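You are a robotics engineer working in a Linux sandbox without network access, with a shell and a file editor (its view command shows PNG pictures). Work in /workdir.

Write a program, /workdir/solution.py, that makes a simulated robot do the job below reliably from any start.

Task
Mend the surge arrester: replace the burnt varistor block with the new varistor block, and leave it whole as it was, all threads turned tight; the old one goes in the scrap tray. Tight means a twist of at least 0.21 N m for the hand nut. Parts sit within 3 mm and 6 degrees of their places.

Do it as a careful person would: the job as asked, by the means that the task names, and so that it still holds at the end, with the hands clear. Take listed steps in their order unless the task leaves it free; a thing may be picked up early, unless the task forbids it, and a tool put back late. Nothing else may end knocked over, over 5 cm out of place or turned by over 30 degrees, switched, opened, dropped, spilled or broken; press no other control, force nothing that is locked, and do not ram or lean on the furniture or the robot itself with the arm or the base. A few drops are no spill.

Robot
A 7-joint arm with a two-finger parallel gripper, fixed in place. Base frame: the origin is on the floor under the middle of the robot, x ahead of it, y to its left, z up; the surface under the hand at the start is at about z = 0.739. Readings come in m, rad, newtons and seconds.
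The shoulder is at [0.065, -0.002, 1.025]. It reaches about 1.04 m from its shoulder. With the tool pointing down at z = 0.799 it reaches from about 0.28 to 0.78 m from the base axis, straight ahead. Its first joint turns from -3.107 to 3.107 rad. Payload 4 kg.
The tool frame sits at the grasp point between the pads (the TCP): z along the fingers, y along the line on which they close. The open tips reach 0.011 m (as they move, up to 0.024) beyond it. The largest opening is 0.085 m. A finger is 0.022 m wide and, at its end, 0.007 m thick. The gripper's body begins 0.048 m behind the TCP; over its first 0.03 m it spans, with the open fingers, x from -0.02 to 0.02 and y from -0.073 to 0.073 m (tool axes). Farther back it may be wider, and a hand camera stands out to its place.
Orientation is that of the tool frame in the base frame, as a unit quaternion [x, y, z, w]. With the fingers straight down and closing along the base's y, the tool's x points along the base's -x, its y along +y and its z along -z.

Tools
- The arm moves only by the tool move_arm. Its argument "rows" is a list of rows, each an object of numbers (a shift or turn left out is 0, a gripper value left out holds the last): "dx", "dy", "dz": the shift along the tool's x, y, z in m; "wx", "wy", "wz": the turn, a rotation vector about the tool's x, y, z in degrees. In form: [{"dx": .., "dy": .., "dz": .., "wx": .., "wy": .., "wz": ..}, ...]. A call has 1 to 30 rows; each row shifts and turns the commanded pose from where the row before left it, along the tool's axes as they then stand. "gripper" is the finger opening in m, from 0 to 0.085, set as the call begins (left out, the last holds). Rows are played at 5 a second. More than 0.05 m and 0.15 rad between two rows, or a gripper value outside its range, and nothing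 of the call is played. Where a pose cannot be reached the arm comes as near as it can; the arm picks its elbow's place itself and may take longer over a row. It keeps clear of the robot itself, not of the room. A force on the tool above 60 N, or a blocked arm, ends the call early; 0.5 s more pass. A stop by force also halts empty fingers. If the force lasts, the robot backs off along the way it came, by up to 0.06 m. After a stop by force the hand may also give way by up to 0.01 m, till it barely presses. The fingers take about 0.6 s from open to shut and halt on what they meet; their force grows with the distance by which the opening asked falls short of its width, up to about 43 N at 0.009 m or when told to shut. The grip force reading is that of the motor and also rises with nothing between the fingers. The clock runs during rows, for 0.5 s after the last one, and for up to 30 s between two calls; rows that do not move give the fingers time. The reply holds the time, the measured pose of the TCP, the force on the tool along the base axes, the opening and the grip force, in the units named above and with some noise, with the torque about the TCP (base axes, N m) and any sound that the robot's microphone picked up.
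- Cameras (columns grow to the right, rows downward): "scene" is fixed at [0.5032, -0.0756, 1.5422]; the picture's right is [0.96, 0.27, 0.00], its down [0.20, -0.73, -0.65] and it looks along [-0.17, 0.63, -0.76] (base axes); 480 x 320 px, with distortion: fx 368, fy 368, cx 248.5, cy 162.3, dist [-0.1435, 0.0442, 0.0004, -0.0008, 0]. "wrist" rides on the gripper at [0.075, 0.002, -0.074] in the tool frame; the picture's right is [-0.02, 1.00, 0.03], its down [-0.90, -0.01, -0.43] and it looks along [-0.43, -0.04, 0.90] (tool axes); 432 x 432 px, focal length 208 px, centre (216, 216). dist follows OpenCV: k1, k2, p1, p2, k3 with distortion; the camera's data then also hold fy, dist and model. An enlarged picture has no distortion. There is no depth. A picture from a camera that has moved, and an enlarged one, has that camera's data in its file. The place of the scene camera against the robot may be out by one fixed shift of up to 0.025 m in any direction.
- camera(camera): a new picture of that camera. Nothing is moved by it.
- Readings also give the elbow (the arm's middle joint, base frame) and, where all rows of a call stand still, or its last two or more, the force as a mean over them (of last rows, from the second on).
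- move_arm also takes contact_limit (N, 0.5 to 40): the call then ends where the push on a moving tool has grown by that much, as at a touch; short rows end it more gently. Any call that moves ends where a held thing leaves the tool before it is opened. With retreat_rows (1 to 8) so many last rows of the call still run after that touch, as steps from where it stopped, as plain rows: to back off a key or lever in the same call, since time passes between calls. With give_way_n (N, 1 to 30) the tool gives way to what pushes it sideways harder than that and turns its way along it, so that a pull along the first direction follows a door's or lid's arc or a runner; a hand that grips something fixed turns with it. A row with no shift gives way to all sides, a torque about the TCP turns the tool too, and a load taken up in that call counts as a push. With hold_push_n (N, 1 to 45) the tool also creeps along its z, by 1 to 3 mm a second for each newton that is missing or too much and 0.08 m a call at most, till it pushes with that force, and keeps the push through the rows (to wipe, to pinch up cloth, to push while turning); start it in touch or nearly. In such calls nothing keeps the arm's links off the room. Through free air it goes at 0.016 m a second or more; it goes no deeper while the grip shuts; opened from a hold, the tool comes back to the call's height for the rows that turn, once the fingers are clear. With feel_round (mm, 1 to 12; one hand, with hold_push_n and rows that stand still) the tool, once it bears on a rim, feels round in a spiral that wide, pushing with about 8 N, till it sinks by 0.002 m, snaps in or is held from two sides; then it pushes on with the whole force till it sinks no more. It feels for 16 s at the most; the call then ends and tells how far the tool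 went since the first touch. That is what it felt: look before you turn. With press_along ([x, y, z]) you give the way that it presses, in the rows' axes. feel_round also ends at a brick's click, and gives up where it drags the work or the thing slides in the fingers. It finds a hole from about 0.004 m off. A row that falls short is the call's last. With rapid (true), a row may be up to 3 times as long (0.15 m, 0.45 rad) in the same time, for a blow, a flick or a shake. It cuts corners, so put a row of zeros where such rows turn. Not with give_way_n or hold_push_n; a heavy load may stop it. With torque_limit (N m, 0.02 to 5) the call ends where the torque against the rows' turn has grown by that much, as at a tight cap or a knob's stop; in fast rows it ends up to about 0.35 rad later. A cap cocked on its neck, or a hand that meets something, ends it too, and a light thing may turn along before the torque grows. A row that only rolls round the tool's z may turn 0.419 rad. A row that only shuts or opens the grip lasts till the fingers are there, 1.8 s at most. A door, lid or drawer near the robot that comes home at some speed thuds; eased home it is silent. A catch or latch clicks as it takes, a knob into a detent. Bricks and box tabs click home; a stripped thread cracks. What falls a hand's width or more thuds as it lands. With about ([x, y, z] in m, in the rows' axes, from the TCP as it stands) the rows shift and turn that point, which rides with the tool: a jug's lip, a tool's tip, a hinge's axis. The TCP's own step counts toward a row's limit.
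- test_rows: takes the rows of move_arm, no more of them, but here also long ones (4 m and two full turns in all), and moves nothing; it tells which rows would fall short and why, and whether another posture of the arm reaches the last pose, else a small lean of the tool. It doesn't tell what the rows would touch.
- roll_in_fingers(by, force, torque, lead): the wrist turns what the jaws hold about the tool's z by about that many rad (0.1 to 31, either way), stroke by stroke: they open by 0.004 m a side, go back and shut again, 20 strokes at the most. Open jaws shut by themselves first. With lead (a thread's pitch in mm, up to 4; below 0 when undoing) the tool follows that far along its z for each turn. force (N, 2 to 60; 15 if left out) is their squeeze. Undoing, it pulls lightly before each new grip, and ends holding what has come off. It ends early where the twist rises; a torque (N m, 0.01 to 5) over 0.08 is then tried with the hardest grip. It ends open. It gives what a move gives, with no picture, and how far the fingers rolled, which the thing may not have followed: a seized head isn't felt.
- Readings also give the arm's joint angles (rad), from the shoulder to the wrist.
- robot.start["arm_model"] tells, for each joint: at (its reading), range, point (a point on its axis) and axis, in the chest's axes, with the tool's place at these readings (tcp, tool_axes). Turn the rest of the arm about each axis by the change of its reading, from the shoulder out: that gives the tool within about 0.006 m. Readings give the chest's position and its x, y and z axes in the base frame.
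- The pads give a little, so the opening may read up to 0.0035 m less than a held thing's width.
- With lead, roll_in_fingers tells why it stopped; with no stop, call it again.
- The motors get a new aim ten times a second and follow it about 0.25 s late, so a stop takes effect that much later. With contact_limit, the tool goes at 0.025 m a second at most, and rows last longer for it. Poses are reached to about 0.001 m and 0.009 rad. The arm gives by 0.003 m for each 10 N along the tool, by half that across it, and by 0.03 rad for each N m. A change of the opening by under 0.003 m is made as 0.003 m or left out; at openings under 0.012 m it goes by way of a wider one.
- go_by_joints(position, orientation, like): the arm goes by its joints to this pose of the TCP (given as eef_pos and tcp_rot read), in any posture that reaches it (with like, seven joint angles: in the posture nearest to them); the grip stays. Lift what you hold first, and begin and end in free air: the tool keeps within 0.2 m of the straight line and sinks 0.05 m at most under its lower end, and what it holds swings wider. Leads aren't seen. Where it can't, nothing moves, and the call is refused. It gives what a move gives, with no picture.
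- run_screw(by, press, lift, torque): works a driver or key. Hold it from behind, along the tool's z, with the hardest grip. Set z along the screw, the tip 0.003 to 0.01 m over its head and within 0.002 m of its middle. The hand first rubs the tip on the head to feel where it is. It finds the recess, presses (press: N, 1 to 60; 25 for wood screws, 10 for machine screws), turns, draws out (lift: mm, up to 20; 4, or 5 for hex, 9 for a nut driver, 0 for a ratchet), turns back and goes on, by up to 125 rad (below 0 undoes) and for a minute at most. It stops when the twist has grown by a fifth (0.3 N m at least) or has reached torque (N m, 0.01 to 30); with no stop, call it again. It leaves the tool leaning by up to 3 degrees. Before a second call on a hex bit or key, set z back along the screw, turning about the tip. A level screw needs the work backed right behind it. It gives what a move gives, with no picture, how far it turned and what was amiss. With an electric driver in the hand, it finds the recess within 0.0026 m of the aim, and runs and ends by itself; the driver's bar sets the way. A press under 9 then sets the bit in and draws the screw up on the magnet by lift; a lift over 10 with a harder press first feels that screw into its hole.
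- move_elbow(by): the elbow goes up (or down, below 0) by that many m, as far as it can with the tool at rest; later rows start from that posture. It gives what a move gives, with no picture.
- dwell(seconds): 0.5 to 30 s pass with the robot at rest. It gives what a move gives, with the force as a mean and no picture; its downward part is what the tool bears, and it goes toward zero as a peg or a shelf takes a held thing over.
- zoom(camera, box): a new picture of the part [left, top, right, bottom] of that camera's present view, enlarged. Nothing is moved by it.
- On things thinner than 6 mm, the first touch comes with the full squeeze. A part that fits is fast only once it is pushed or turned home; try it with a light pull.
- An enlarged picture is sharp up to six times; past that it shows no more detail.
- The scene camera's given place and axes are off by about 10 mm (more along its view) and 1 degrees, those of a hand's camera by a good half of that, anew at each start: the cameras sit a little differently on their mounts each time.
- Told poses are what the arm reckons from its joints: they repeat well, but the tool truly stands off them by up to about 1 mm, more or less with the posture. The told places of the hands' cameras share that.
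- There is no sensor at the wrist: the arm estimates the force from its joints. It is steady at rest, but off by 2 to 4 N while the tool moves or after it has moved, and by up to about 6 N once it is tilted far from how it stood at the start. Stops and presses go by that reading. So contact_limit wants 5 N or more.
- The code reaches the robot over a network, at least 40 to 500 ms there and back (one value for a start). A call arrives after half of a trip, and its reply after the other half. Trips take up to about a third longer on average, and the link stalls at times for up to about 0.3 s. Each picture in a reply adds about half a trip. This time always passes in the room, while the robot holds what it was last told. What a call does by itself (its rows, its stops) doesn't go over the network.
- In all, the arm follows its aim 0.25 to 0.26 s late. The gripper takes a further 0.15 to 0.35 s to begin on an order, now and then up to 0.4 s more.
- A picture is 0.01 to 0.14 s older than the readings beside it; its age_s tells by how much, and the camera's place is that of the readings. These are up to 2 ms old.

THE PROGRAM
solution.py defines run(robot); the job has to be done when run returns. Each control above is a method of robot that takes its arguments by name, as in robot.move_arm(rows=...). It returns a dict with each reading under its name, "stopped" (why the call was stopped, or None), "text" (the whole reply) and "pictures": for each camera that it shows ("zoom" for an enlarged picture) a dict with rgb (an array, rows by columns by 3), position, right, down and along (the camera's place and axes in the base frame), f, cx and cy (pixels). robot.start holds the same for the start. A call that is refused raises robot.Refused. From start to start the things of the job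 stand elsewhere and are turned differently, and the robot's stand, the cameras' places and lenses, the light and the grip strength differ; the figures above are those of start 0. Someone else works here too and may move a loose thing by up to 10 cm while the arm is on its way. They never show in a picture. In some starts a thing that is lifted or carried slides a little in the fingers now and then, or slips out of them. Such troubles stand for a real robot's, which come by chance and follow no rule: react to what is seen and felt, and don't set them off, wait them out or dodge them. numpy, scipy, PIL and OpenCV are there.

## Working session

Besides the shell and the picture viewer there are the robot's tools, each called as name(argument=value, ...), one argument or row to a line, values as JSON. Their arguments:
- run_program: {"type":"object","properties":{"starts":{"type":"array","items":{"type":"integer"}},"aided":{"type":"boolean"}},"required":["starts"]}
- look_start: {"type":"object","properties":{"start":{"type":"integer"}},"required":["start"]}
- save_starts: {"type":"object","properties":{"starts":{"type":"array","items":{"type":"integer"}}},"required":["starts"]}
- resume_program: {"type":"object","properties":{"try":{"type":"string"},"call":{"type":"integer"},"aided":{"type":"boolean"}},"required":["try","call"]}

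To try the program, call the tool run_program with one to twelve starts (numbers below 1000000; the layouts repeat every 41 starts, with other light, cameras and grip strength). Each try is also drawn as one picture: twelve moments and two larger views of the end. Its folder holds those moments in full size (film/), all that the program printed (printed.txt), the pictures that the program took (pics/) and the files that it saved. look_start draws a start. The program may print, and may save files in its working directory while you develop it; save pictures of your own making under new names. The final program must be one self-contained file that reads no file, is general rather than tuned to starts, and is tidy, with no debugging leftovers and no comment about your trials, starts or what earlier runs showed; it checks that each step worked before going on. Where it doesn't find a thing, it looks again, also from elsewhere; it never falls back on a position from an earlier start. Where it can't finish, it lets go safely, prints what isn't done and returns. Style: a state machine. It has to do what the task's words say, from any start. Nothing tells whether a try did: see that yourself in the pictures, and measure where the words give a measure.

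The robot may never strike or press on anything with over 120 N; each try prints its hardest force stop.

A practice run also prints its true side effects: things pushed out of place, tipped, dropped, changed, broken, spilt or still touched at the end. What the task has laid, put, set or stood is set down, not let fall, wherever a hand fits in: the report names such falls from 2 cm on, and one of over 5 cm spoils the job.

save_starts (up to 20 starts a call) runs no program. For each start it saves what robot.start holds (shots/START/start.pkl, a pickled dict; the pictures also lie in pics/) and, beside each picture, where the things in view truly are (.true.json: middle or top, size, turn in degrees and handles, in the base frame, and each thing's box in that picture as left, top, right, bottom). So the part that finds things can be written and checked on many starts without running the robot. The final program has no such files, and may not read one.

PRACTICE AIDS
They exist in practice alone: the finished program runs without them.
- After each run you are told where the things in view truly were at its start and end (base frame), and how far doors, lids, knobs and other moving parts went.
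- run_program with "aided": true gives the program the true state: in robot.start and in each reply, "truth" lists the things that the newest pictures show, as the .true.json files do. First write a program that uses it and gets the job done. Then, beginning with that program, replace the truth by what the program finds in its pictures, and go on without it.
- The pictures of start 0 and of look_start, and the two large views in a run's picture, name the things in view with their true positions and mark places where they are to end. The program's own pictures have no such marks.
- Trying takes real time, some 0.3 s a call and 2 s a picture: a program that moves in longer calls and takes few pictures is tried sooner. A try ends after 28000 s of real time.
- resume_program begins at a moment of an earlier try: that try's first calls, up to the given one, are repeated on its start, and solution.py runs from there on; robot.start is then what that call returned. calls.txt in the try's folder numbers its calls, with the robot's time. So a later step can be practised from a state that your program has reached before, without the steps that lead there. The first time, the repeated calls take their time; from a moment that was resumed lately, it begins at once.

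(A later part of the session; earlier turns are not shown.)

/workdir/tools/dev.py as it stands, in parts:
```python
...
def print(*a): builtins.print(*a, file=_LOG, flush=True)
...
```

```bash
cd /workdir && sed -n 1000,1553p solution.py
```

```text
                middle = spot + UP * (self.part.shape.rest_height(pose.lean) + 3 * MM)
                cost = rank + 30 * abs(quarters) + 20 * abs(off) + 20 * pose.axis[0] ** 2
                options.append((cost, Tool.at(middle, self.hold.centre, azimuth(spot) + turn, tilt)))
        return next(self.stances(options, self.part, width_in(self.part, self.hold)), None)

    # -------- moving

    def clear_height(self, way):
        """The TCP's height at which the hand and what it holds pass over everything on the way."""
        bulk = self.hand.points(self.arm.gap)
        if self.part:
            bulk = np.vstack([bulk, self.part.shape.hull(self.hold)])
        points = np.array([tool.position * LEVEL + bulk @ tool.axes.T for tool in way])
        return self.bench.overlap(points, 0.025).max() + 0.015

    def travel(self, goal):
        """Up, across and down to the goal; by way of easy poses where the direct way is beyond the arm."""
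        start, goal = self.arm.tool, goal.unwound()
        easy = [Tool(at_height(SHOULDER + 0.52 * heading(azimuth(end.position)), end.position[2]), end.yaw)
                for end in (start, goal)]
        for stops in ([start, goal], [start, *easy, goal]):
            height = self.clear_height([start, *way_through(stops)])
            stops = [stop.no_lower_than(height) for stop in stops]
            if all(tool.strain() < np.inf for tool in way_through(stops)):
                break
        way = start.way_to(stops[0], 0.025) + way_through(stops) + stops[-1].way_to(goal, 0.025)
        if not self.arm.follow(way):
            raise Hindered

    def hover(self, goal):
        self.travel(goal.no_lower_than(self.clear_height([goal])))

    def rise(self):
        self.arm.move(self.arm.tool.no_lower_than(self.clear_height([self.arm.tool])), step=0.02)

    def lower(self, tool):
        """Lower the part, which should bear with the tool in this pose. Returns how far short of that it stays."""
        wanted = tool.position + tool.axes @ self.hold.centre
        if self.arm.feel_down(tool.shifted(UP * -0.005)) > 0.008:
            self.check_hold()
        return self.held_pose().centre[2] - wanted[2]

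    def close_on(self, part):
        """Grip the part. Tells whether the fingers stopped at its width."""
        width = width_in(part, self.hold_of(part, self.arm.tool))
        self.arm.grip(width - 0.012)
        return abs(self.arm.gap - width + MM) < 4 * MM

    def take_over(self, part):
        self.part, self.hold = part, self.hold_of(part, self.arm.tool)
        part.pose, part.misses, part.fumbles = None, [], []
        part.spin -= self.arm.tool.yaw

    def let_go(self, gap):
        if self.part:
            self.part.pose = self.held_pose()
            self.part.spin += self.arm.tool.yaw
        self.part = self.hold = None
        self.arm.grip(gap)

    # -------- looking

    def held_pose(self):
        return Pose(self.arm.position + self.arm.axes @ self.hold.centre, self.arm.axes @ self.hold.axis)

    def look_at(self, part, pose):
        return self.hand.look(pose.centre, part.shape.span + 0.022)

    def check_hold(self):
        """See how the part sits in the fingers, in which it may have slid or turned. Tells whether it was made out."""
        shape, expected = self.part.shape, self.held_pose()
        if self.arm.gap < width_in(self.part, self.hold) - 6 * MM:
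            raise Slipped
        view, across = self.look_at(self.part, expected), self.arm.axes[:, 1]
        ways = np.array([UP, across, np.cross(UP, across)]) * MM
        slid = Pose(expected.centre - 3 * MM * UP, expected.axis)
        pose, support = fit_pose(shape, view, slid, ways * [[7], [0.7], [0.3]])
        turned, better = fit_pose(shape, view, pose, ways * [[3], [0.7], [3]], [0.15 * across])
        if max(support, better) < 0.33:
            return False
        if better > support + 0.08:
            pose = Pose(turned.centre, turned.axis if angle_between(turned.axis, pose.axis) > 0.04 else pose.axis)
        self.hold = Pose((pose.centre - self.arm.position) @ self.arm.axes, pose.axis @ self.arm.axes)
        return True

    def sees_room(self, spot, red):
        """Whether the floor round the spot is empty, and the tray's red or not as asked."""
        view = self.hand.look(spot, 0.1)
        view.hide(np.vstack([self.part.shape.hull(self.held_pose()) - slid * UP for slid in (0, 0.01)]))
        floor = level_grid(spot, 0.04, 2 * MM).reshape(-1, 3)
        floor = floor[length(floor - spot) < min(self.part.shape.span + 0.012, 0.04)]
        redness = view.sample(view.tints, floor)[:, 1] - self.bench.tint[1]
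        amiss = (length(view.sample(view.edges(1.5), floor)) > 0.45) | ((redness > 0.45) != red)
        return (amiss & view.shows(floor[:, None] + circle(0.01, 0, 6)).all(1)).sum() < 10

    def confirm(self, part, expected):
        """Whether a close look shows the part near the expected pose. If so, its pose is brought up to date."""
        view, on_rod = self.look_at(part, expected), self.bench.is_on_rod(expected)
        pose, support = fit_pose(part.shape, view, expected, np.diag((0.5, 0.5, 3) if on_rod else (3, 3, 0.02)) * MM)
        if not on_rod:
            free, better = fit_freely(part.shape, view, pose)
            if better > support + 0.08:
                free = Pose(free.centre, free.axis if free.lean > PLUMB else UP)
                pose, support = self.at_rest(part, view, free, doubt=5 * MM), better
        elif not self.bench.is_on_rod(pose) or pose.centre[2] < part.seat.centre[2] - SEATED:
            return False
        if support < 0.33 or support < 0.45 and likeness(part, view, self.bench.tint, pose) < SEEN:
            return False
        part.pose = Pose(at_height(self.bench.foot, pose.centre[2])) if on_rod else pose
        return True

    def visit(self, part, pose):
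        """Go to where the view of the pose is free, and confirm the part there."""
        views = [overlook(pose.centre, 0.2, turn) for turn in (-1.5, -3.0, -0.3, -4.5)]
        self.hover(min(views, key=lambda tool: self.is_screened(part, pose, tool)))
        return self.confirm(part, pose)

    def search(self, part, centre):
        """The pose of the part if it rests in view round the centre, in whatever way."""
        view, bench = self.hand.look(centre, 0.15), self.bench
        taken = [bench.foot] + [other.pose.centre for other in bench.parts if other is not part and other.pose]
        tried = []
        for score, rough in resting_poses(part, view, bench.tint, bench.tiles_in(view, centre, 0.2)):
            if score < 0.6 * SEEN or len(tried) == 3:
                break
            if count_near(rough.centre, taken + tried) == 0 and count_near(rough.centre, part.misses) < 2:
                tried.append(rough.centre)
                pose = self.examine(part, rough)
                if pose and count_near(pose.centre, part.misses) < 2:
                    return pose
        return None

    def examine(self, part, rough):
        """The part's pose by a close look at a rough one, if it is the part that rests there."""
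        view, tint = self.look_at(part, rough), self.bench.tint
        guesses = resting_poses(part, view, tint, [at_height(rough.centre, self.bench.foot[2] + 2 * MM)])
        fits = [fit_freely(part.shape, view, guess) for guess in [rough] + [pose for _, pose in guesses[:4]]]
        scores = [(support > 0.35) * likeness(part, view, tint, pose)[0] for pose, support in fits]
        pose, _ = fits[np.argmax(scores)]
        if max(scores) < SEEN:
            return None
        return self.at_rest(part, view, Pose(pose.centre, pose.axis if pose.lean > 2 * PLUMB else UP))

    def at_rest(self, part, view, pose, doubt=np.inf):
        """The pose moved along the line of sight till the part bears, if its height is in doubt by that much."""
        floor = pose.centre[2] + self.bench.overlap(pose.centre[None], 0, but=part.pose)
        height = min(floor, self.bench.foot[2] + 8 * MM) + part.shape.rest_height(pose.lean)
        if abs(height - pose.centre[2]) > doubt:
            return pose
        return Pose(view.on_plane(view.project(pose.centre), height), pose.axis)


def count_near(point, places):
    return sum(length((place - point) * LEVEL) < 0.022 for place in places)


def way_through(stops):
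    """The poses from the first stop on through the others, with a short rest at each."""
    return [tool for here, there in zip(stops, stops[1:]) for tool in (here, *here.way_to(there))] + stops[-1:]


# ---------------------------------------------------------------- the job

TABLE_HEIGHT = 0.739
THREAD_PITCH = 1.25     # mm
TIGHT = 0.45            # N m

# Where the brass ring is looked at from: yaw from the arm's heading, tilt, and the ring's place in the tool's axes.
RING_VIEWS = [(-1.57, 0.0, (0.06, 0.0, 0.065)), (-1.57, 0.45, (0.0, 0.0, 0.055)), (-1.57, -0.45, (0.0, 0.0, 0.045)),
              (-3.1, 0.0, (0.0, 0.0, 0.035)), (-2.0, 0.0, (0.0, 0.0, 0.035)), (-0.8, 0.0, (0.0, 0.0, 0.035)),
              (-0.8, 0.0, (0.04, 0.06, 0.07)), (-0.8, 0.0, (0.04, -0.06, 0.07)), (-0.8, 0.2, (0.0, 0.0, 0.16))]


class State(Enum):
    SURVEY = auto()
    MEASURE = auto()
    MAP = auto()
    CHOOSE = auto()
    INSPECT = auto()
    FIND = auto()
    REVIEW = auto()
    PICK_UP = auto()
    UNSCREW = auto()
    LIFT = auto()
    SET_DOWN = auto()
    FIND_TRAY = auto()
    PUT_ON = auto()
    TIGHTEN = auto()
    CHECK = auto()
    WITHDRAW = auto()
    DONE = auto()


class Place(Enum):
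    TABLE = auto()
    TRAY = auto()
    ROD = auto()


class Repair:
    """The state machine. Each state is a method of its name that returns the next state."""

    TRIES = 20

    def __init__(self, robot):
        self.robot = robot
        self.arm = Arm(robot)
        self.hand = Hand(self.arm)
        self.sightings = self.arrester_sightings()
        self.visits, self.attempt = Counter(), 0
        self.foot = self.scale = self.bench = self.handler = None
        self.spare = self.burnt = self.disc = self.nut = None
        self.stack = []                 # the parts on the rod, from the bottom up
        self.to_fit = []                # the parts that are to go on, from the top down
        self.part = self.goal = None    # the part whose turn it is, and its place
        self.hindered = None            # the state to go on with after a withdrawal

    def run(self):
        state = State.SURVEY
        try:
            while state is not State.DONE:
                state = self.step(state)
            print("The arrester is mended, its nut is tight, and the burnt block is in the scrap tray.")
        except (GiveUp, self.robot.Refused) as reason:
            self.give_up(reason)

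    def step(self, state):
        self.visits[state, self.part, self.goal] += 1
        self.attempt = self.visits[state, self.part, self.goal]
        if self.attempt > self.TRIES:
            raise GiveUp(f"the step {state.name} keeps failing")
        try:
            return getattr(self, state.name.lower())()
        except Slipped:
            print(f"The {self.part.name} slipped out of the fingers.")
            self.handler.let_go(self.part.shape.width + 0.014)
            return State.FIND
        except Hindered:
            self.hindered = self.missed() if state is State.PICK_UP else state
            return State.WITHDRAW

    def withdraw(self):
        """Go up and take an easy posture before trying again."""
        self.back_off()
        self.arm.swing_to(overlook(self.foot))
        return self.hindered

    def back_off(self):
        self.handler.rise()
        self.arm.move(self.arm.tool.no_lower_than(self.foot[2] + 0.35).within_reach())

    # -------- getting to know the bench

    def arrester_sightings(self):
        """Places where the hand's camera sees an arrester, looking first where the scene camera suggests."""
        scene = View(self.robot.camera(camera="scene")["pictures"]["scene"])
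        aim = scene.on_plane(scene.centre, TABLE_HEIGHT)
        sweep = [at_height(SHOULDER + 0.58 * heading(azimuth(aim) + turn), TABLE_HEIGHT)
                 for turn in (0, 0.3, -0.3, 0.8, -0.8) if azimuth(aim) + turn < MAST - 0.15]
        for point in [find_arrester(scene, aim, 0.4), *sweep]:
            if point is not None:
                self.arm.swing_to(overlook(point))
                foot = find_arrester(self.hand.look(point), point, 0.25)
                if foot is not None:
                    yield foot

    def survey(self):
        self.arm.grip(WIDEST)
        self.foot = next(self.sightings, None)
        if self.foot is None:
            raise GiveUp("the arrester was not found")
        return State.MEASURE

    def measure(self):
        """Find the rod's axis, the parts' size and the camera's error from views all round the nut."""
        ring, sightings = self.foot + UP * 0.143, []
        for number, (turn, tilt, offset) in enumerate(RING_VIEWS):
            arrived = self.arm.move(Tool.at(ring, offset, azimuth(ring) + turn, tilt).within_reach())
            view = self.hand.look(ring, 0.04 if sightings else 0.05)
            pixels = find_brass_ring(view, ring, 0.03)
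            if arrived and pixels is not None:
                sightings.append((self.arm.axes, view, pixels))
                shift, twist, ring, misfit = calibrate(sightings, self.foot[2] + 0.143)
            elif len(sightings) <= number / 2:
                break
        if len(sightings) >= len(RING_VIEWS) - 1 and misfit < 0.4 * MM:
            for axes, view, _ in sightings:
                view.correct(axes @ shift, twist)
            support, self.scale, plate = measure_plate([view for _, view, _ in sightings], ring)
            if support > 0.3:
                self.hand.correct(shift, twist)
                self.foot = plate - UP * 114.3 * MM * self.scale
                return State.MAP
        self.arm.move(overlook(self.foot))
        return State.SURVEY

    def map(self):
        """Chart the table from above, again from another side if the tray or the leaflet is not made out."""
        self.arm.move(overlook(self.foot, turn=0.1 - 0.5 * self.attempt))
        view = self.hand.look(self.foot)
        bench = self.bench = Bench(view, self.foot, self.scale)
        if not (bench.tray and bench.leaflet) and self.attempt < 3:
            return State.MAP
        self.handler = Handler(self.hand, bench)
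        self.spare = make_block("new varistor block", self.scale)
        self.disc, self.nut = make_disc(self.scale), make_nut(self.scale)
        blocks = [make_block("sound varistor block", self.scale) for _ in range(3)]
        self.stack = [*blocks, self.disc, make_housing(self.scale), make_plate(self.scale), self.nut]
        for part, height in zip(self.stack, (29, 51.7, 74.4, 97.1, 29, 108.6, 120)):
            part.pose = part.seat = Pose(self.foot + UP * (height * MM * self.scale + part.shape.height / 2))
            part.spin = np.nan if part.threaded else 0.0
        bench.parts = [*self.stack, self.spare]
        tiles = bench.tiles_in(view, self.foot, 0.42)
        likely = resting_poses(self.spare, view, bench.tint, tiles[~bench.is_bare(tiles)])
        self.seek(self.spare, likely[0][1].centre if likely else self.foot)
        return State.CHOOSE

    def seek(self, part, near):
        """Look for a loose part near a place, then farther and farther round it, till two views agree on it."""
        handler, near = self.handler, at_height(near, self.foot[2])
        around = near + np.vstack([circle(0.2, 0, 6), circle(0.4, 0, 10)])
        around = around[(abs(length(around[:, :2] - SHOULDER[:2]) - 0.55) < 0.27) & (azimuth(around) < MAST - 0.15)]
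        handler.rise()
        self.arm.grip(WIDEST)
        for side in (-0.6, -2.4):
            for point, turn in [(near, side), (near, side - 2.0), *((point, side) for point in around)]:
                handler.hover(overlook(point, 0.27, turn))
                pose = handler.search(part, point)
                if pose:
                    if handler.visit(part, pose):
                        return
                    part.misses.append(pose.centre)
            part.misses = []
        raise GiveUp(f"the {part.name} was not found")

    def find(self):
        part = self.part
        if self.bench.off_axis(part.pose.centre) < 0.03:
            self.handler.rise()
            self.arm.grip(WIDEST)
            self.face_the_rod(part.seat.centre)
            if self.handler.confirm(part, Pose(part.seat.centre + UP * 3 * MM)):
                return State.PICK_UP
        near, part.pose = part.pose.centre, Pose(at_height(part.pose.centre, self.foot[2] + part.shape.height / 2))
        self.seek(part, near)
        return State.REVIEW if count_near(part.pose.centre, part.misses) else State.PICK_UP

    def review(self):
        """The part is where the hand came for it in vain: see whether another has been moved into the way."""
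        for other in self.bench.parts:
            if other is not self.part and other not in self.stack and not self.handler.visit(other, other.pose):
                self.seek(other, other.pose.centre)
        return State.PICK_UP

    def find_tray(self):
        near = self.bench.tray.centre if self.bench.tray else self.foot
        for point in [near, self.foot, *(near + circle(0.15, 0, 4))]:
            self.handler.hover(overlook(point))
            tray = self.bench.tray_in(self.hand.look(point))
            if tray:
                self.bench.tray = tray
                return State.SET_DOWN if self.handler.part else State.CHECK
        raise GiveUp("the scrap tray was not found")

    def face_the_rod(self, point, turn=-1.2):
        self.handler.hover(Tool.at(point, (0, 0, 0.1), azimuth(point) + turn, 0.35).within_reach())

    # -------- deciding

    def choose(self):
        if self.burnt is None and self.stack[-1] is self.disc:
            return State.INSPECT
        if self.burnt is None or self.burnt in self.stack:
            self.part = self.stack.pop()
            self.goal = Place.TRAY if self.part is self.burnt else Place.TABLE
            self.to_fit.append(self.spare if self.part is self.burnt else self.part)
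        elif self.to_fit:
            self.part, self.goal = self.to_fit[-1], Place.ROD
        else:
            return State.FIND_TRAY
        return State.PICK_UP

    def inspect(self):
        """The burnt block is the one of the three whose side is dark and not green."""
        blocks, turn = self.stack[:3], -0.7 - 0.5 * self.attempt
        self.face_the_rod(blocks[1].seat.centre, turn)
        view = self.hand.look(blocks[1].seat.centre, 0.05)
        side = circle(blocks[1].shape.radius, 0, 40)
        side = side[unit(side) @ unit((view.position - self.foot) * LEVEL) > 0.5]
        charred = [np.median(view.sample(view.tints, block.seat.centre + side) @ [-0.3, 1, 0]) for block in blocks]
        if max(charred) - np.median(charred) < 0.2:
            return State.INSPECT
        self.burnt = blocks[np.argmax(charred)]
        self.burnt.name, self.burnt.paint = "burnt varistor block", [(r, z, BLACK) for r, z, _ in self.burnt.paint]
        self.spare.seat = self.burnt.seat
        return State.CHOOSE

    # -------- moving a part

    def pick_up(self):
        part, handler = self.part, self.handler
        screwed_on = part.threaded and self.bench.is_on_rod(part.pose)
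        grasp = handler.plan_grasp(part, self.goal is Place.ROD, [0.0] if screwed_on else TILTS)
        self.arm.grip(grasp.gap)
        handler.travel(grasp.tool.shifted(UP * HOVER))
        expected = part.pose
        if not handler.confirm(part, expected):
            return self.missed()
        shift = part.pose.centre - expected.centre
        if length(shift) > 4 * MM or angle_between(part.pose.axis, expected.axis) > 0.12:
            return State.PICK_UP
        tool = grasp.tool.shifted(shift)
        self.arm.move(tool.shifted(UP * 0.025), step=0.01)
        if self.arm.feel_down(tool) < 0.3 * part.grip_depth * MM:
            if screwed_on:
                return State.TIGHTEN if self.goal is Place.ROD else State.UNSCREW
            if handler.close_on(part):
                handler.take_over(part)
                return State.LIFT
        handler.let_go(grasp.gap)
        return self.missed()

    def missed(self):
        self.part.misses.append(self.part.pose.centre)
        self.part.fumbles.append(self.arm.tool.yaw)
        return State.FIND

    def centre_on_nut(self):
        """Bring the open fingers back round the nut, at the height where it is seen."""
        nut = self.nut
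        if not self.handler.confirm(nut, nut.pose):
            raise Slipped
        below = fingertip(nut.shape.width) - nut.grip_depth * MM * self.scale + nut.shape.height / 2
        self.arm.move(Tool.at(nut.pose.centre, (0, 0, below), self.arm.tool.yaw))

    def unscrew(self):
        reply = self.arm.call("roll_in_fingers", by=-31, force=60 if self.attempt > 4 else 35, lead=-THREAD_PITCH)
        if "come off" not in reply["text"]:
            self.centre_on_nut()
            return State.UNSCREW
        self.nut.pose = Pose(self.nut.seat.centre + UP * 0.01)
        self.handler.take_over(self.nut)
        return State.LIFT

    def lift(self):
        """Draw the part straight up, off the rod if it is on it."""
        handler = self.handler
        clear = self.arm.tool.no_lower_than(handler.clear_height([self.arm.tool]))
        if not self.arm.move(clear, step=0.01, contact_limit=25):
            handler.let_go(self.part.shape.width + 0.014)
            return State.FIND
        return State.PUT_ON if handler.check_hold() and self.goal is Place.ROD else State.SET_DOWN

    def set_down(self):
        """Leave the part in the tray, or on the table for later or for a better grip."""
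        part, handler, bench = self.part, self.handler, self.bench
        scrap = self.goal is Place.TRAY
        if scrap and not bench.tray:
            return State.FIND_TRAY
        spot = bench.tray.centre + UP * bench.TRAY_FLOOR if scrap else bench.free_spot(part)
        stance = handler.plan_release([spot, spot - 0.02 * heading(azimuth(spot))])
        if not (stance and self.lower_onto(spot, stance, scrap)):
            bench.rule_out(spot)
            return State.FIND_TRAY if scrap else State.SET_DOWN
        handler.let_go(stance.gap)
        if part.pose.lean < 0.5:
            part.pose = Pose(at_height(part.pose.centre, spot[2] + part.shape.height / 2))
        self.arm.move(self.arm.tool.shifted(UP * HOVER), step=0.015)
        if not handler.confirm(part, part.pose):
            return State.FIND
        return State.CHOOSE if scrap or (self.goal is Place.TABLE and part.pose.lean < PLUMB) else State.PICK_UP

    def lower_onto(self, spot, stance, red):
        """Carry the part over the spot and, if that is free, lower it till it bears. Tells whether it does."""
        handler = self.handler
        handler.travel(stance.tool.shifted(UP * 0.095))
        if not handler.sees_room(spot, red):
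            return False
        handler.travel(stance.tool.shifted(UP * 0.025))
        return handler.lower(stance.tool.shifted(UP * -0.004)) < 0.008

    def put_on(self):
        part, handler = self.part, self.handler
        stance = handler.plan_seating()
        if stance is None:
            return State.SET_DOWN
        stroke = self.bench.rod_top - part.seat.centre[2] + part.shape.height / 2
        handler.travel(stance.tool.shifted(UP * (stroke + 0.018)))
        if not handler.check_hold():
            return State.SET_DOWN
        if abs(upright_tilt(handler.hold) - stance.tool.tilt) > 0.02:
            return State.PUT_ON
        tool = Tool.at(part.seat.centre, handler.hold.centre, stance.tool.yaw, stance.tool.tilt)
        self.arm.move(tool.shifted(UP * (stroke + 0.01)), step=0.01)
        short = handler.lower(tool)
        enough = stroke - 2 * MM if part.threaded else SEATED
        if short > enough:
            self.arm.feel_round()
            short = handler.lower(self.arm.tool.shifted(UP * (part.seat.centre - handler.held_pose().centre)))
        if short > enough:
            return State.LIFT
        if part.threaded:
            return State.TIGHTEN
        handler.let_go(stance.gap)
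        self.arm.move(self.arm.tool.shifted(UP * HOVER), step=0.015)
        return self.fitted() if handler.confirm(part, part.seat) and part.gap < SEATED else State.FIND

    def fitted(self):
        self.part.pose = self.part.seat
        self.stack.append(self.to_fit.pop())
        return State.CHOOSE

    def tighten(self):
        handler = self.handler
        if handler.part:
            self.nut.pose, handler.part = handler.held_pose(), None
        reply = self.arm.call("roll_in_fingers", by=31, force=30, lead=THREAD_PITCH, torque=TIGHT)
        self.centre_on_nut()
        if "rose to the torque" not in reply["text"]:
            return State.TIGHTEN
        if self.nut.gap > SEATED:
            return State.UNSCREW
        handler.rise()
        self.arm.grip(WIDEST)
        return self.fitted()

    # -------- ending

    def check(self):
        """With the hand high over the tray: the burnt block is still in it."""
        self.part, self.goal = self.burnt, Place.TRAY
        if not self.handler.confirm(self.burnt, self.burnt.pose):
            self.seek(self.burnt, self.bench.tray.centre)
        return State.DONE if self.bench.tray.outside(self.burnt.pose.centre) < -0.008 else State.PICK_UP

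    def give_up(self, reason):
        undone = [f"the {part.name} is not fitted" for part in reversed(self.to_fit)]
        if self.burnt is None or self.burnt in self.stack or self.goal is Place.TRAY:
            undone.insert(0, "the burnt block is not in the scrap tray")
        print(f"Stopped, as {reason}. Not done: {'; '.join(undone)}.")
        if self.handler:
            with suppress(GiveUp, Slipped, Hindered, self.robot.Refused):
                if self.handler.part:
                    self.goal = Place.TABLE
                    self.set_down()
            with suppress(Slipped, self.robot.Refused):
                if self.handler.part:
                    self.arm.feel_down(self.arm.tool.shifted(UP * (self.foot[2] - self.arm.position[2])))
            self.handler.let_go(self.arm.gap + 0.012)
            self.back_off()


def run(robot):
    Repair(robot).run()
```

run_program(
  starts=[30,31,32,33,34,35,36,37,38,39,40],
  aided=false,
)

```text
start 30: the program ran to its end; ended at 810 s after 210 calls; force stops 0; side effects: none; picture: runs/033_start30/film.png
truly, at the start (base frame, m): varistor block middle [0.662, -0.212, 0.749], turned -24.0 degrees; porcelain housing middle [0.678, -0.039, 0.812], turned -93.0 degrees; end plate middle [0.678, -0.039, 0.862], turned -93.0 degrees; hand nut middle [0.678, -0.039, 0.878], turned -93.0 degrees; scrap tray top [0.551, -0.099, 0.741], turned -74.0 degrees; scrap tray middle [0.551, -0.099, 0.752], turned -74.0 degrees
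truly, at the end (base frame, m): porcelain housing middle [0.678, -0.038, 0.812], turned -93.0 degrees; end plate middle [0.679, -0.039, 0.862], turned -92.0 degrees; hand nut middle [0.678, -0.039, 0.878], turned -171.0 degrees; burnt varistor block middle [0.554, -0.099, 0.753], turned -101.0 degrees; scrap tray top [0.551, -0.099, 0.741], turned -74.0 degrees; scrap tray middle [0.551, -0.099, 0.752], turned -74.0 degrees
The arrester is mended, its nut is tight, and the burnt block is in the scrap tray.

start 31: the program ran to its end; ended at 1066 s after 295 calls; force stops 0; side effects: none; picture: runs/033_start31/film.png
truly, at the start (base frame, m): varistor block middle [0.496, -0.246, 0.75], turned 173.0 degrees; porcelain housing middle [0.634, -0.126, 0.815], turned -105.0 degrees; end plate middle [0.634, -0.126, 0.867], turned -105.0 degrees; hand nut middle [0.634, -0.126, 0.883], turned -105.0 degrees; scrap tray top [0.612, -0.443, 0.741], turned -80.0 degrees; scrap tray middle [0.612, -0.443, 0.752], turned -80.0 degrees
truly, at the end (base frame, m): porcelain housing middle [0.633, -0.125, 0.815], turned -104.0 degrees; end plate middle [0.635, -0.126, 0.867], turned -105.0 degrees; hand nut middle [0.634, -0.126, 0.883], turned 128.0 degrees; burnt varistor block middle [0.612, -0.445, 0.754], turned -3.0 degrees; scrap tray top [0.612, -0.443, 0.741], turned -80.0 degrees; scrap tray middle [0.612, -0.443, 0.752], turned -80.0 degrees
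The hand nut slipped out of the fingers.
The arrester is mended, its nut is tight, and the burnt block is in the scrap tray.

start 32: the program ran to its end; ended at 723 s after 203 calls; force stops 0; side effects: none; picture: runs/033_start32/film.png
truly, at the start (base frame, m): varistor block middle [0.056, -0.499, 0.744], turned 96.0 degrees; porcelain housing middle [0.272, -0.574, 0.803], turned -167.0 degrees; end plate middle [0.272, -0.574, 0.851], turned -167.0 degrees; hand nut middle [0.272, -0.574, 0.866], turned -167.0 degrees; scrap tray top [0.009, -0.738, 0.736], turned -160.0 degrees
truly, at the end (base frame, m): porcelain housing middle [0.272, -0.574, 0.803], turned -167.0 degrees; end plate middle [0.272, -0.574, 0.851], turned -167.0 degrees; hand nut middle [0.272, -0.574, 0.866], turned -136.0 degrees; burnt varistor block middle [0.01, -0.723, 0.748], turned 79.0 degrees; scrap tray top [0.009, -0.738, 0.736], turned -160.0 degrees; scrap tray middle [0.009, -0.738, 0.747], turned -160.0 degrees; leaflet middle [0.329, -0.758, 0.866], turned -171.0 degrees
The arrester is mended, its nut is tight, and the burnt block is in the scrap tray.

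start 33: the program ran to its end; ended at 689 s after 201 calls; force stops 0; side effects: none; picture: runs/033_start33/film.png
truly, at the start (base frame, m): varistor block middle [0.59, 0.208, 0.743], turned -51.0 degrees; porcelain housing middle [0.55, 0.332, 0.806], turned -76.0 degrees; end plate middle [0.55, 0.332, 0.856], turned -76.0 degrees; hand nut middle [0.55, 0.332, 0.873], turned -71.0 degrees; scrap tray top [0.535, 0.083, 0.735], turned -44.0 degrees; scrap tray middle [0.535, 0.083, 0.746], turned -44.0 degrees
truly, at the end (base frame, m): porcelain housing middle [0.551, 0.333, 0.806], turned -76.0 degrees; end plate middle [0.55, 0.332, 0.856], turned -76.0 degrees; hand nut middle [0.55, 0.332, 0.871], turned -137.0 degrees; burnt varistor block middle [0.536, 0.083, 0.747], turned -100.0 degrees; scrap tray top [0.535, 0.083, 0.735], turned -44.0 degrees; scrap tray middle [0.535, 0.083, 0.746], turned -44.0 degrees
The arrester is mended, its nut is tight, and the burnt block is in the scrap tray.

start 34: the program ran to its end; ended at 771 s after 277 calls; force stops 0; side effects: none; picture: runs/033_start34/film.png
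truly, at the start (base frame, m): varistor block middle [0.458, 0.002, 0.746], turned -82.0 degrees; porcelain housing middle [0.587, 0.205, 0.809], turned -76.0 degrees; end plate middle [0.587, 0.205, 0.859], turned -76.0 degrees; hand nut middle [0.587, 0.205, 0.877], turned -145.0 degrees; scrap tray top [0.657, -0.014, 0.738], turned 165.0 degrees
truly, at the end (base frame, m): porcelain housing middle [0.589, 0.204, 0.809], turned -45.0 degrees; end plate middle [0.588, 0.205, 0.859], turned -76.0 degrees; hand nut middle [0.587, 0.205, 0.874], turned 127.0 degrees; burnt varistor block middle [0.662, -0.016, 0.751], turned -99.0 degrees; scrap tray top [0.657, -0.014, 0.738], turned 165.0 degrees; scrap tray middle [0.657, -0.014, 0.75], turned 165.0 degrees; leaflet middle [0.857, 0.196, 0.867], turned -80.0 degrees
The pressure disc slipped out of the fingers.
The porcelain housing slipped out of the fingers.
The arrester is mended, its nut is tight, and the burnt block is in the scrap tray.

start 35: the program ran to its end; ended at 923 s after 311 calls; force stops 0; side effects: none; picture: runs/033_start35/film.png
truly, at the start (base frame, m): varistor block middle [0.298, 0.328, 0.757], turned -33.0 degrees; porcelain housing middle [0.319, 0.477, 0.818], turned -35.0 degrees; end plate middle [0.319, 0.477, 0.867], turned -35.0 degrees; hand nut middle [0.319, 0.477, 0.882], turned -35.0 degrees; scrap tray top [0.562, 0.271, 0.749], turned -28.0 degrees
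truly, at the end (base frame, m): porcelain housing middle [0.318, 0.477, 0.818], turned -35.0 degrees; end plate middle [0.319, 0.477, 0.867], turned -35.0 degrees; hand nut middle [0.319, 0.477, 0.882], turned 138.0 degrees; burnt varistor block middle [0.562, 0.269, 0.761], turned -68.0 degrees; scrap tray top [0.562, 0.271, 0.749], turned -28.0 degrees; scrap tray middle [0.562, 0.271, 0.759], turned -28.0 degrees
The hand nut slipped out of the fingers.
The hand nut slipped out of the fingers.
The arrester is mended, its nut is tight, and the burnt block is in the scrap tray.

start 36: the program ran to its end; ended at 787 s after 259 calls; force stops 0; side effects: none; picture: runs/033_start36/film.png
truly, at the start (base frame, m): varistor block middle [0.277, 0.35, 0.761], turned -19.0 degrees; porcelain housing middle [0.339, 0.454, 0.817], turned -44.0 degrees; end plate middle [0.339, 0.454, 0.863], turned -44.0 degrees; hand nut middle [0.339, 0.454, 0.879], turned 93.0 degrees; scrap tray top [0.631, 0.324, 0.753], turned -73.0 degrees
truly, at the end (base frame, m): porcelain housing middle [0.338, 0.454, 0.817], turned -44.0 degrees; end plate middle [0.339, 0.454, 0.863], turned -44.0 degrees; hand nut middle [0.339, 0.454, 0.877], turned -101.0 degrees; burnt varistor block middle [0.636, 0.324, 0.765], turned -51.0 degrees; scrap tray top [0.631, 0.324, 0.753], turned -73.0 degrees; scrap tray middle [0.631, 0.324, 0.765], turned -73.0 degrees
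The arrester is mended, its nut is tight, and the burnt block is in the scrap tray.

start 37: the program ran to its end; ended at 711 s after 234 calls; force stops 0; side effects: none; picture: runs/033_start37/film.png
truly, at the start (base frame, m): varistor block middle [0.462, 0.372, 0.749], turned -136.0 degrees; porcelain housing middle [0.567, 0.391, 0.813], turned -40.0 degrees; end plate middle [0.567, 0.391, 0.864], turned -40.0 degrees; hand nut middle [0.567, 0.391, 0.88], turned -40.0 degrees; scrap tray top [0.656, 0.257, 0.74], turned -30.0 degrees
truly, at the end (base frame, m): porcelain housing middle [0.567, 0.392, 0.813], turned -42.0 degrees; end plate middle [0.568, 0.391, 0.864], turned -35.0 degrees; hand nut middle [0.567, 0.391, 0.88], turned -87.0 degrees; burnt varistor block middle [0.656, 0.259, 0.753], turned -43.0 degrees; scrap tray top [0.656, 0.257, 0.74], turned -30.0 degrees; scrap tray middle [0.656, 0.257, 0.751], turned -30.0 degrees; leaflet middle [0.751, 0.531, 0.876], turned -40.0 degrees
The arrester is mended, its nut is tight, and the burnt block is in the scrap tray.

start 38: the program ran to its end; ended at 769 s after 261 calls; force stops 0; side effects: none; picture: runs/033_start38/film.png
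truly, at the start (base frame, m): varistor block middle [0.549, 0.23, 0.748], turned 45.0 degrees; porcelain housing middle [0.546, 0.358, 0.811], turned -81.0 degrees; end plate middle [0.546, 0.358, 0.862], turned -81.0 degrees; hand nut middle [0.546, 0.358, 0.879], turned -54.0 degrees; scrap tray top [0.717, 0.048, 0.739], turned -93.0 degrees
truly, at the end (base frame, m): porcelain housing middle [0.545, 0.358, 0.811], turned -81.0 degrees; end plate middle [0.546, 0.359, 0.862], turned -82.0 degrees; hand nut middle [0.546, 0.358, 0.878], turned -126.0 degrees; burnt varistor block middle [0.721, 0.047, 0.752], turned -76.0 degrees; scrap tray top [0.717, 0.048, 0.739], turned -93.0 degrees; scrap tray middle [0.717, 0.048, 0.75], turned -93.0 degrees
The arrester is mended, its nut is tight, and the burnt block is in the scrap tray.

start 39: the program ran to its end; ended at 738 s after 235 calls; force stops 0; side effects: none; picture: runs/033_start39/film.png
truly, at the start (base frame, m): varistor block middle [0.349, 0.291, 0.751], turned -122.0 degrees; porcelain housing middle [0.409, 0.402, 0.81], turned -54.0 degrees; end plate middle [0.409, 0.402, 0.858], turned -54.0 degrees; hand nut middle [0.409, 0.402, 0.873], turned 98.0 degrees; scrap tray top [0.625, 0.109, 0.743], turned -48.0 degrees
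truly, at the end (base frame, m): porcelain housing middle [0.409, 0.403, 0.81], turned -50.0 degrees; end plate middle [0.409, 0.402, 0.858], turned -55.0 degrees; hand nut middle [0.409, 0.402, 0.872], turned -117.0 degrees; burnt varistor block middle [0.626, 0.109, 0.755], turned -92.0 degrees; scrap tray top [0.625, 0.109, 0.743], turned -48.0 degrees; scrap tray middle [0.625, 0.109, 0.755], turned -48.0 degrees
The arrester is mended, its nut is tight, and the burnt block is in the scrap tray.

start 40: the program ran to its end; ended at 756 s after 234 calls; force stops 0; side effects: none; picture: runs/033_start40/film.png
truly, at the start (base frame, m): varistor block middle [0.534, 0.163, 0.761], turned -160.0 degrees; porcelain housing middle [0.63, 0.286, 0.821], turned -103.0 degrees; end plate middle [0.63, 0.286, 0.87], turned -103.0 degrees; hand nut middle [0.63, 0.286, 0.885], turned 70.0 degrees; scrap tray top [0.66, 0.025, 0.753], turned -103.0 degrees
truly, at the end (base frame, m): porcelain housing middle [0.63, 0.286, 0.821], turned -103.0 degrees; end plate middle [0.63, 0.285, 0.87], turned -103.0 degrees; hand nut middle [0.63, 0.286, 0.885], turned -6.0 degrees; burnt varistor block middle [0.663, 0.023, 0.765], turned -127.0 degrees; scrap tray top [0.66, 0.025, 0.753], turned -103.0 degrees; scrap tray middle [0.66, 0.025, 0.763], turned -103.0 degrees
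The arrester is mended, its nut is tight, and the burnt block is in the scrap tray.
```

```bash
cd /workdir && cp solution.py clean_v3.py && rm -rf src_v3 && cp -r src src_v3 && ls runs/033_start30 && ls runs/033_start30/film | tail -4 && for d in runs/033_*; do echo "== $d"; cat $d/printed.txt | cut -c1-200; grep -n "roll_in" $d/calls.txt | tail -2 | cut -c1-260; done; cat tools/sh.py
```

```text
calls.txt
film
film.png
pics
printed.txt
solution.py
08_467s.png
09_551s.png
10_705s.png
11_810s.png
== runs/033_start30
The arrester is mended, its nut is tight, and the burnt block is in the scrap tray.
199:199 767.6 s roll_in_fingers
202:202 795.9 s roll_in_fingers
== runs/033_start31
The hand nut slipped out of the fingers.
The arrester is mended, its nut is tight, and the burnt block is in the scrap tray.
284:284 1020.4 s roll_in_fingers
287:287 1050.6 s roll_in_fingers
== runs/033_start32
The arrester is mended, its nut is tight, and the burnt block is in the scrap tray.
193:193 658.0 s roll_in_fingers
196:196 711.6 s roll_in_fingers
== runs/033_start33
The arrester is mended, its nut is tight, and the burnt block is in the scrap tray.
190:190 642.2 s roll_in_fingers
193:193 672.5 s roll_in_fingers
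== runs/033_start34
The pressure disc slipped out of the fingers.
The porcelain housing slipped out of the fingers.
The arrester is mended, its nut is tight, and the burnt block is in the scrap tray.
266:266 705.8 s roll_in_fingers
269:269 759.1 s roll_in_fingers
== runs/033_start35
The hand nut slipped out of the fingers.
The hand nut slipped out of the fingers.
The arrester is mended, its nut is tight, and the burnt block is in the scrap tray.
300:300 855.4 s roll_in_fingers
303:303 910.4 s roll_in_fingers
== runs/033_start36
The arrester is mended, its nut is tight, and the burnt block is in the scrap tray.
249:249 734.5 s roll_in_fingers
252:252 775.3 s roll_in_fingers
== runs/033_start37
The arrester is mended, its nut is tight, and the burnt block is in the scrap tray.
223:223 670.1 s roll_in_fingers
226:226 697.5 s roll_in_fingers
== runs/033_start38
The arrester is mended, its nut is tight, and the burnt block is in the scrap tray.
251:251 720.8 s roll_in_fingers
254:254 757.9 s roll_in_fingers
== runs/033_start39
The arrester is mended, its nut is tight, and the burnt block is in the scrap tray.
225:225 686.2 s roll_in_fingers
228:228 726.9 s roll_in_fingers
== runs/033_start40
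The arrester is mended, its nut is tight, and the burnt block is in the scrap tray.
223:223 712.9 s roll_in_fingers
226:226 741.8 s roll_in_fingers
import sys,pickle,re,numpy as np,cv2
# sh.py out cols size regex runs...
out,cols,size,rx=sys.argv[1],int(sys.argv[2]),int(sys.argv[3]),sys.argv[4]
ims=[]
for r in sys.argv[5:]:
    for i,s in enumerate(pickle.load(open(f'/workdir/runs/{r}/shots.pkl','rb'))):
        if re.search(rx,f"{i}:{s['tag']}"):
            im=s['pic']['rgb']; k=size/max(im.shape[:2]); im=cv2.resize(np.ascontiguousarray(im),None,fx=k,fy=k,interpolation=cv2.INTER_AREA)
            t=np.zeros((size,size,3),np.uint8); t[:im.shape[0],:im.shape[1]]=im[:size,:size]
            cv2.putText(t,f"{r.split('start')[1]} {i} {s['tag'][:24]}",(2,12),0,0.42,(255,255,0),1); ims.append(t)
while len(ims)%cols: ims.append(ims[0]*0)
cv2.imwrite(out,np.vstack([np.hstack(ims[i:i+cols]) for i in range(0,len(ims),cols)])[:,:,::-1])
```

```bash
cd /workdir && ls runs/033_start30/pics | tail -8; python - <<'E'
import glob,cv2,numpy as np,os
def tile(p,size,label):
    im=cv2.imread(p); k=min(size[0]/im.shape[1],size[1]/im.shape[0]); im=cv2.resize(im,None,fx=k,fy=k,interpolation=cv2.INTER_AREA)
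    t=np.zeros((size[1],size[0],3),np.uint8); t[:im.shape[0],:im.shape[1]]=im[:size[1],:size[0]]
    cv2.putText(t,label,(4,18),0,0.6,(0,255,255),2); return t
ims=[]
for d in sorted(glob.glob('runs/033_*')):
    p=sorted(glob.glob(d+'/film/*.png'))[-1]
    print(p,cv2.imread(p).shape)
    ims.append(tile(p,(600,400),d[-2:]))
ims.append(ims[0]*0)
cv2.imwrite('v/end033.png',np.vstack([np.hstack(ims[i:i+3]) for i in range(0,12,3)]))
E
```

```text
226_zoom.json
226_zoom.png
229_zoom.json
229_zoom.png
236_zoom.json
236_zoom.png
237_zoom.json
237_zoom.png
runs/033_start30/film/11_810s.png (400, 640, 3)
runs/033_start31/film/11_1066s.png (400, 640, 3)
runs/033_start32/film/11_723s.png (400, 640, 3)
runs/033_start33/film/11_689s.png (400, 640, 3)
runs/033_start34/film/11_771s.png (400, 640, 3)
runs/033_start35/film/11_923s.png (400, 640, 3)
runs/033_start36/film/11_787s.png (400, 640, 3)
runs/033_start37/film/11_711s.png (400, 640, 3)
runs/033_start38/film/11_769s.png (400, 640, 3)
runs/033_start39/film/11_738s.png (400, 640, 3)
runs/033_start40/film/11_756s.png (400, 640, 3)
```

View /workdir/v/end033.png

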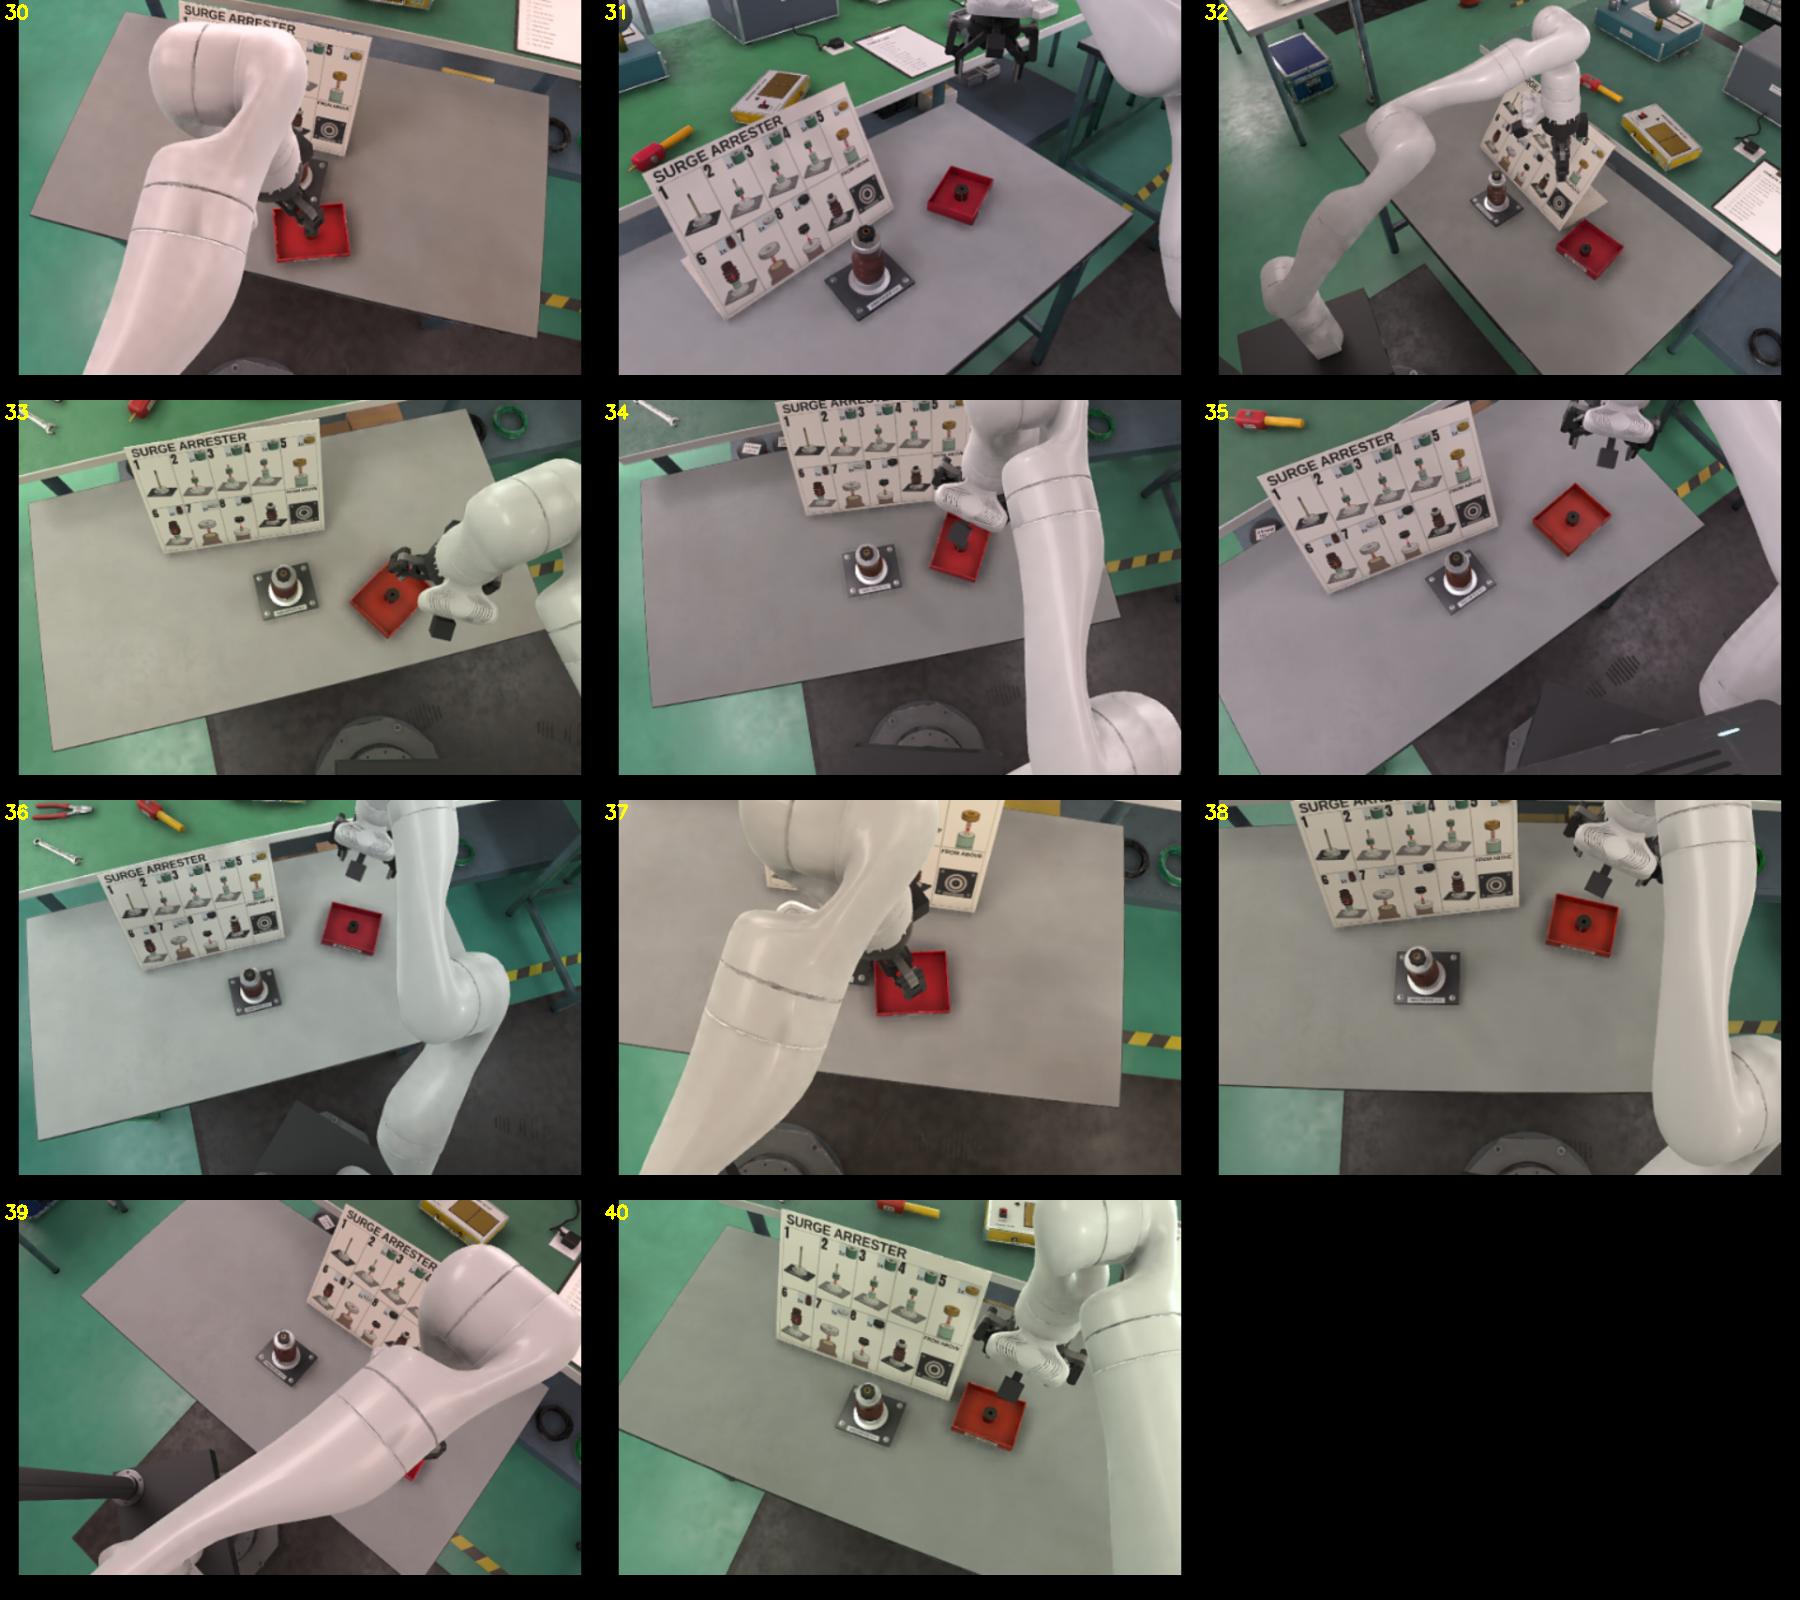

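```bash
cd /workdir && python - <<'E'
import glob,cv2,numpy as np,os
def tile(p,size,label):
    im=cv2.imread(p); k=min(size[0]/im.shape[1],size[1]/im.shape[0]); im=cv2.resize(im,None,fx=k,fy=k,interpolation=cv2.INTER_AREA)
    t=np.zeros((size[1],size[0],3),np.uint8); t[:im.shape[0],:im.shape[1]]=im[:size[1],:size[0]]
    cv2.putText(t,label,(4,18),0,0.6,(0,255,255),2); return t
ims=[]
for d in sorted(glob.glob('runs/033_*')):
    ps=sorted(glob.glob(d+'/pics/*zoom.png'))[-3:]
    for p in ps: ims.append(tile(p,(210,210),d[-2:]))
while len(ims)%9: ims.append(ims[0]*0)
cv2.imwrite('v/zoom033.png',np.vstack([np.hstack(ims[i:i+9]) for i in range(0,len(ims),9)]))
E
```

```text
(no output)
```

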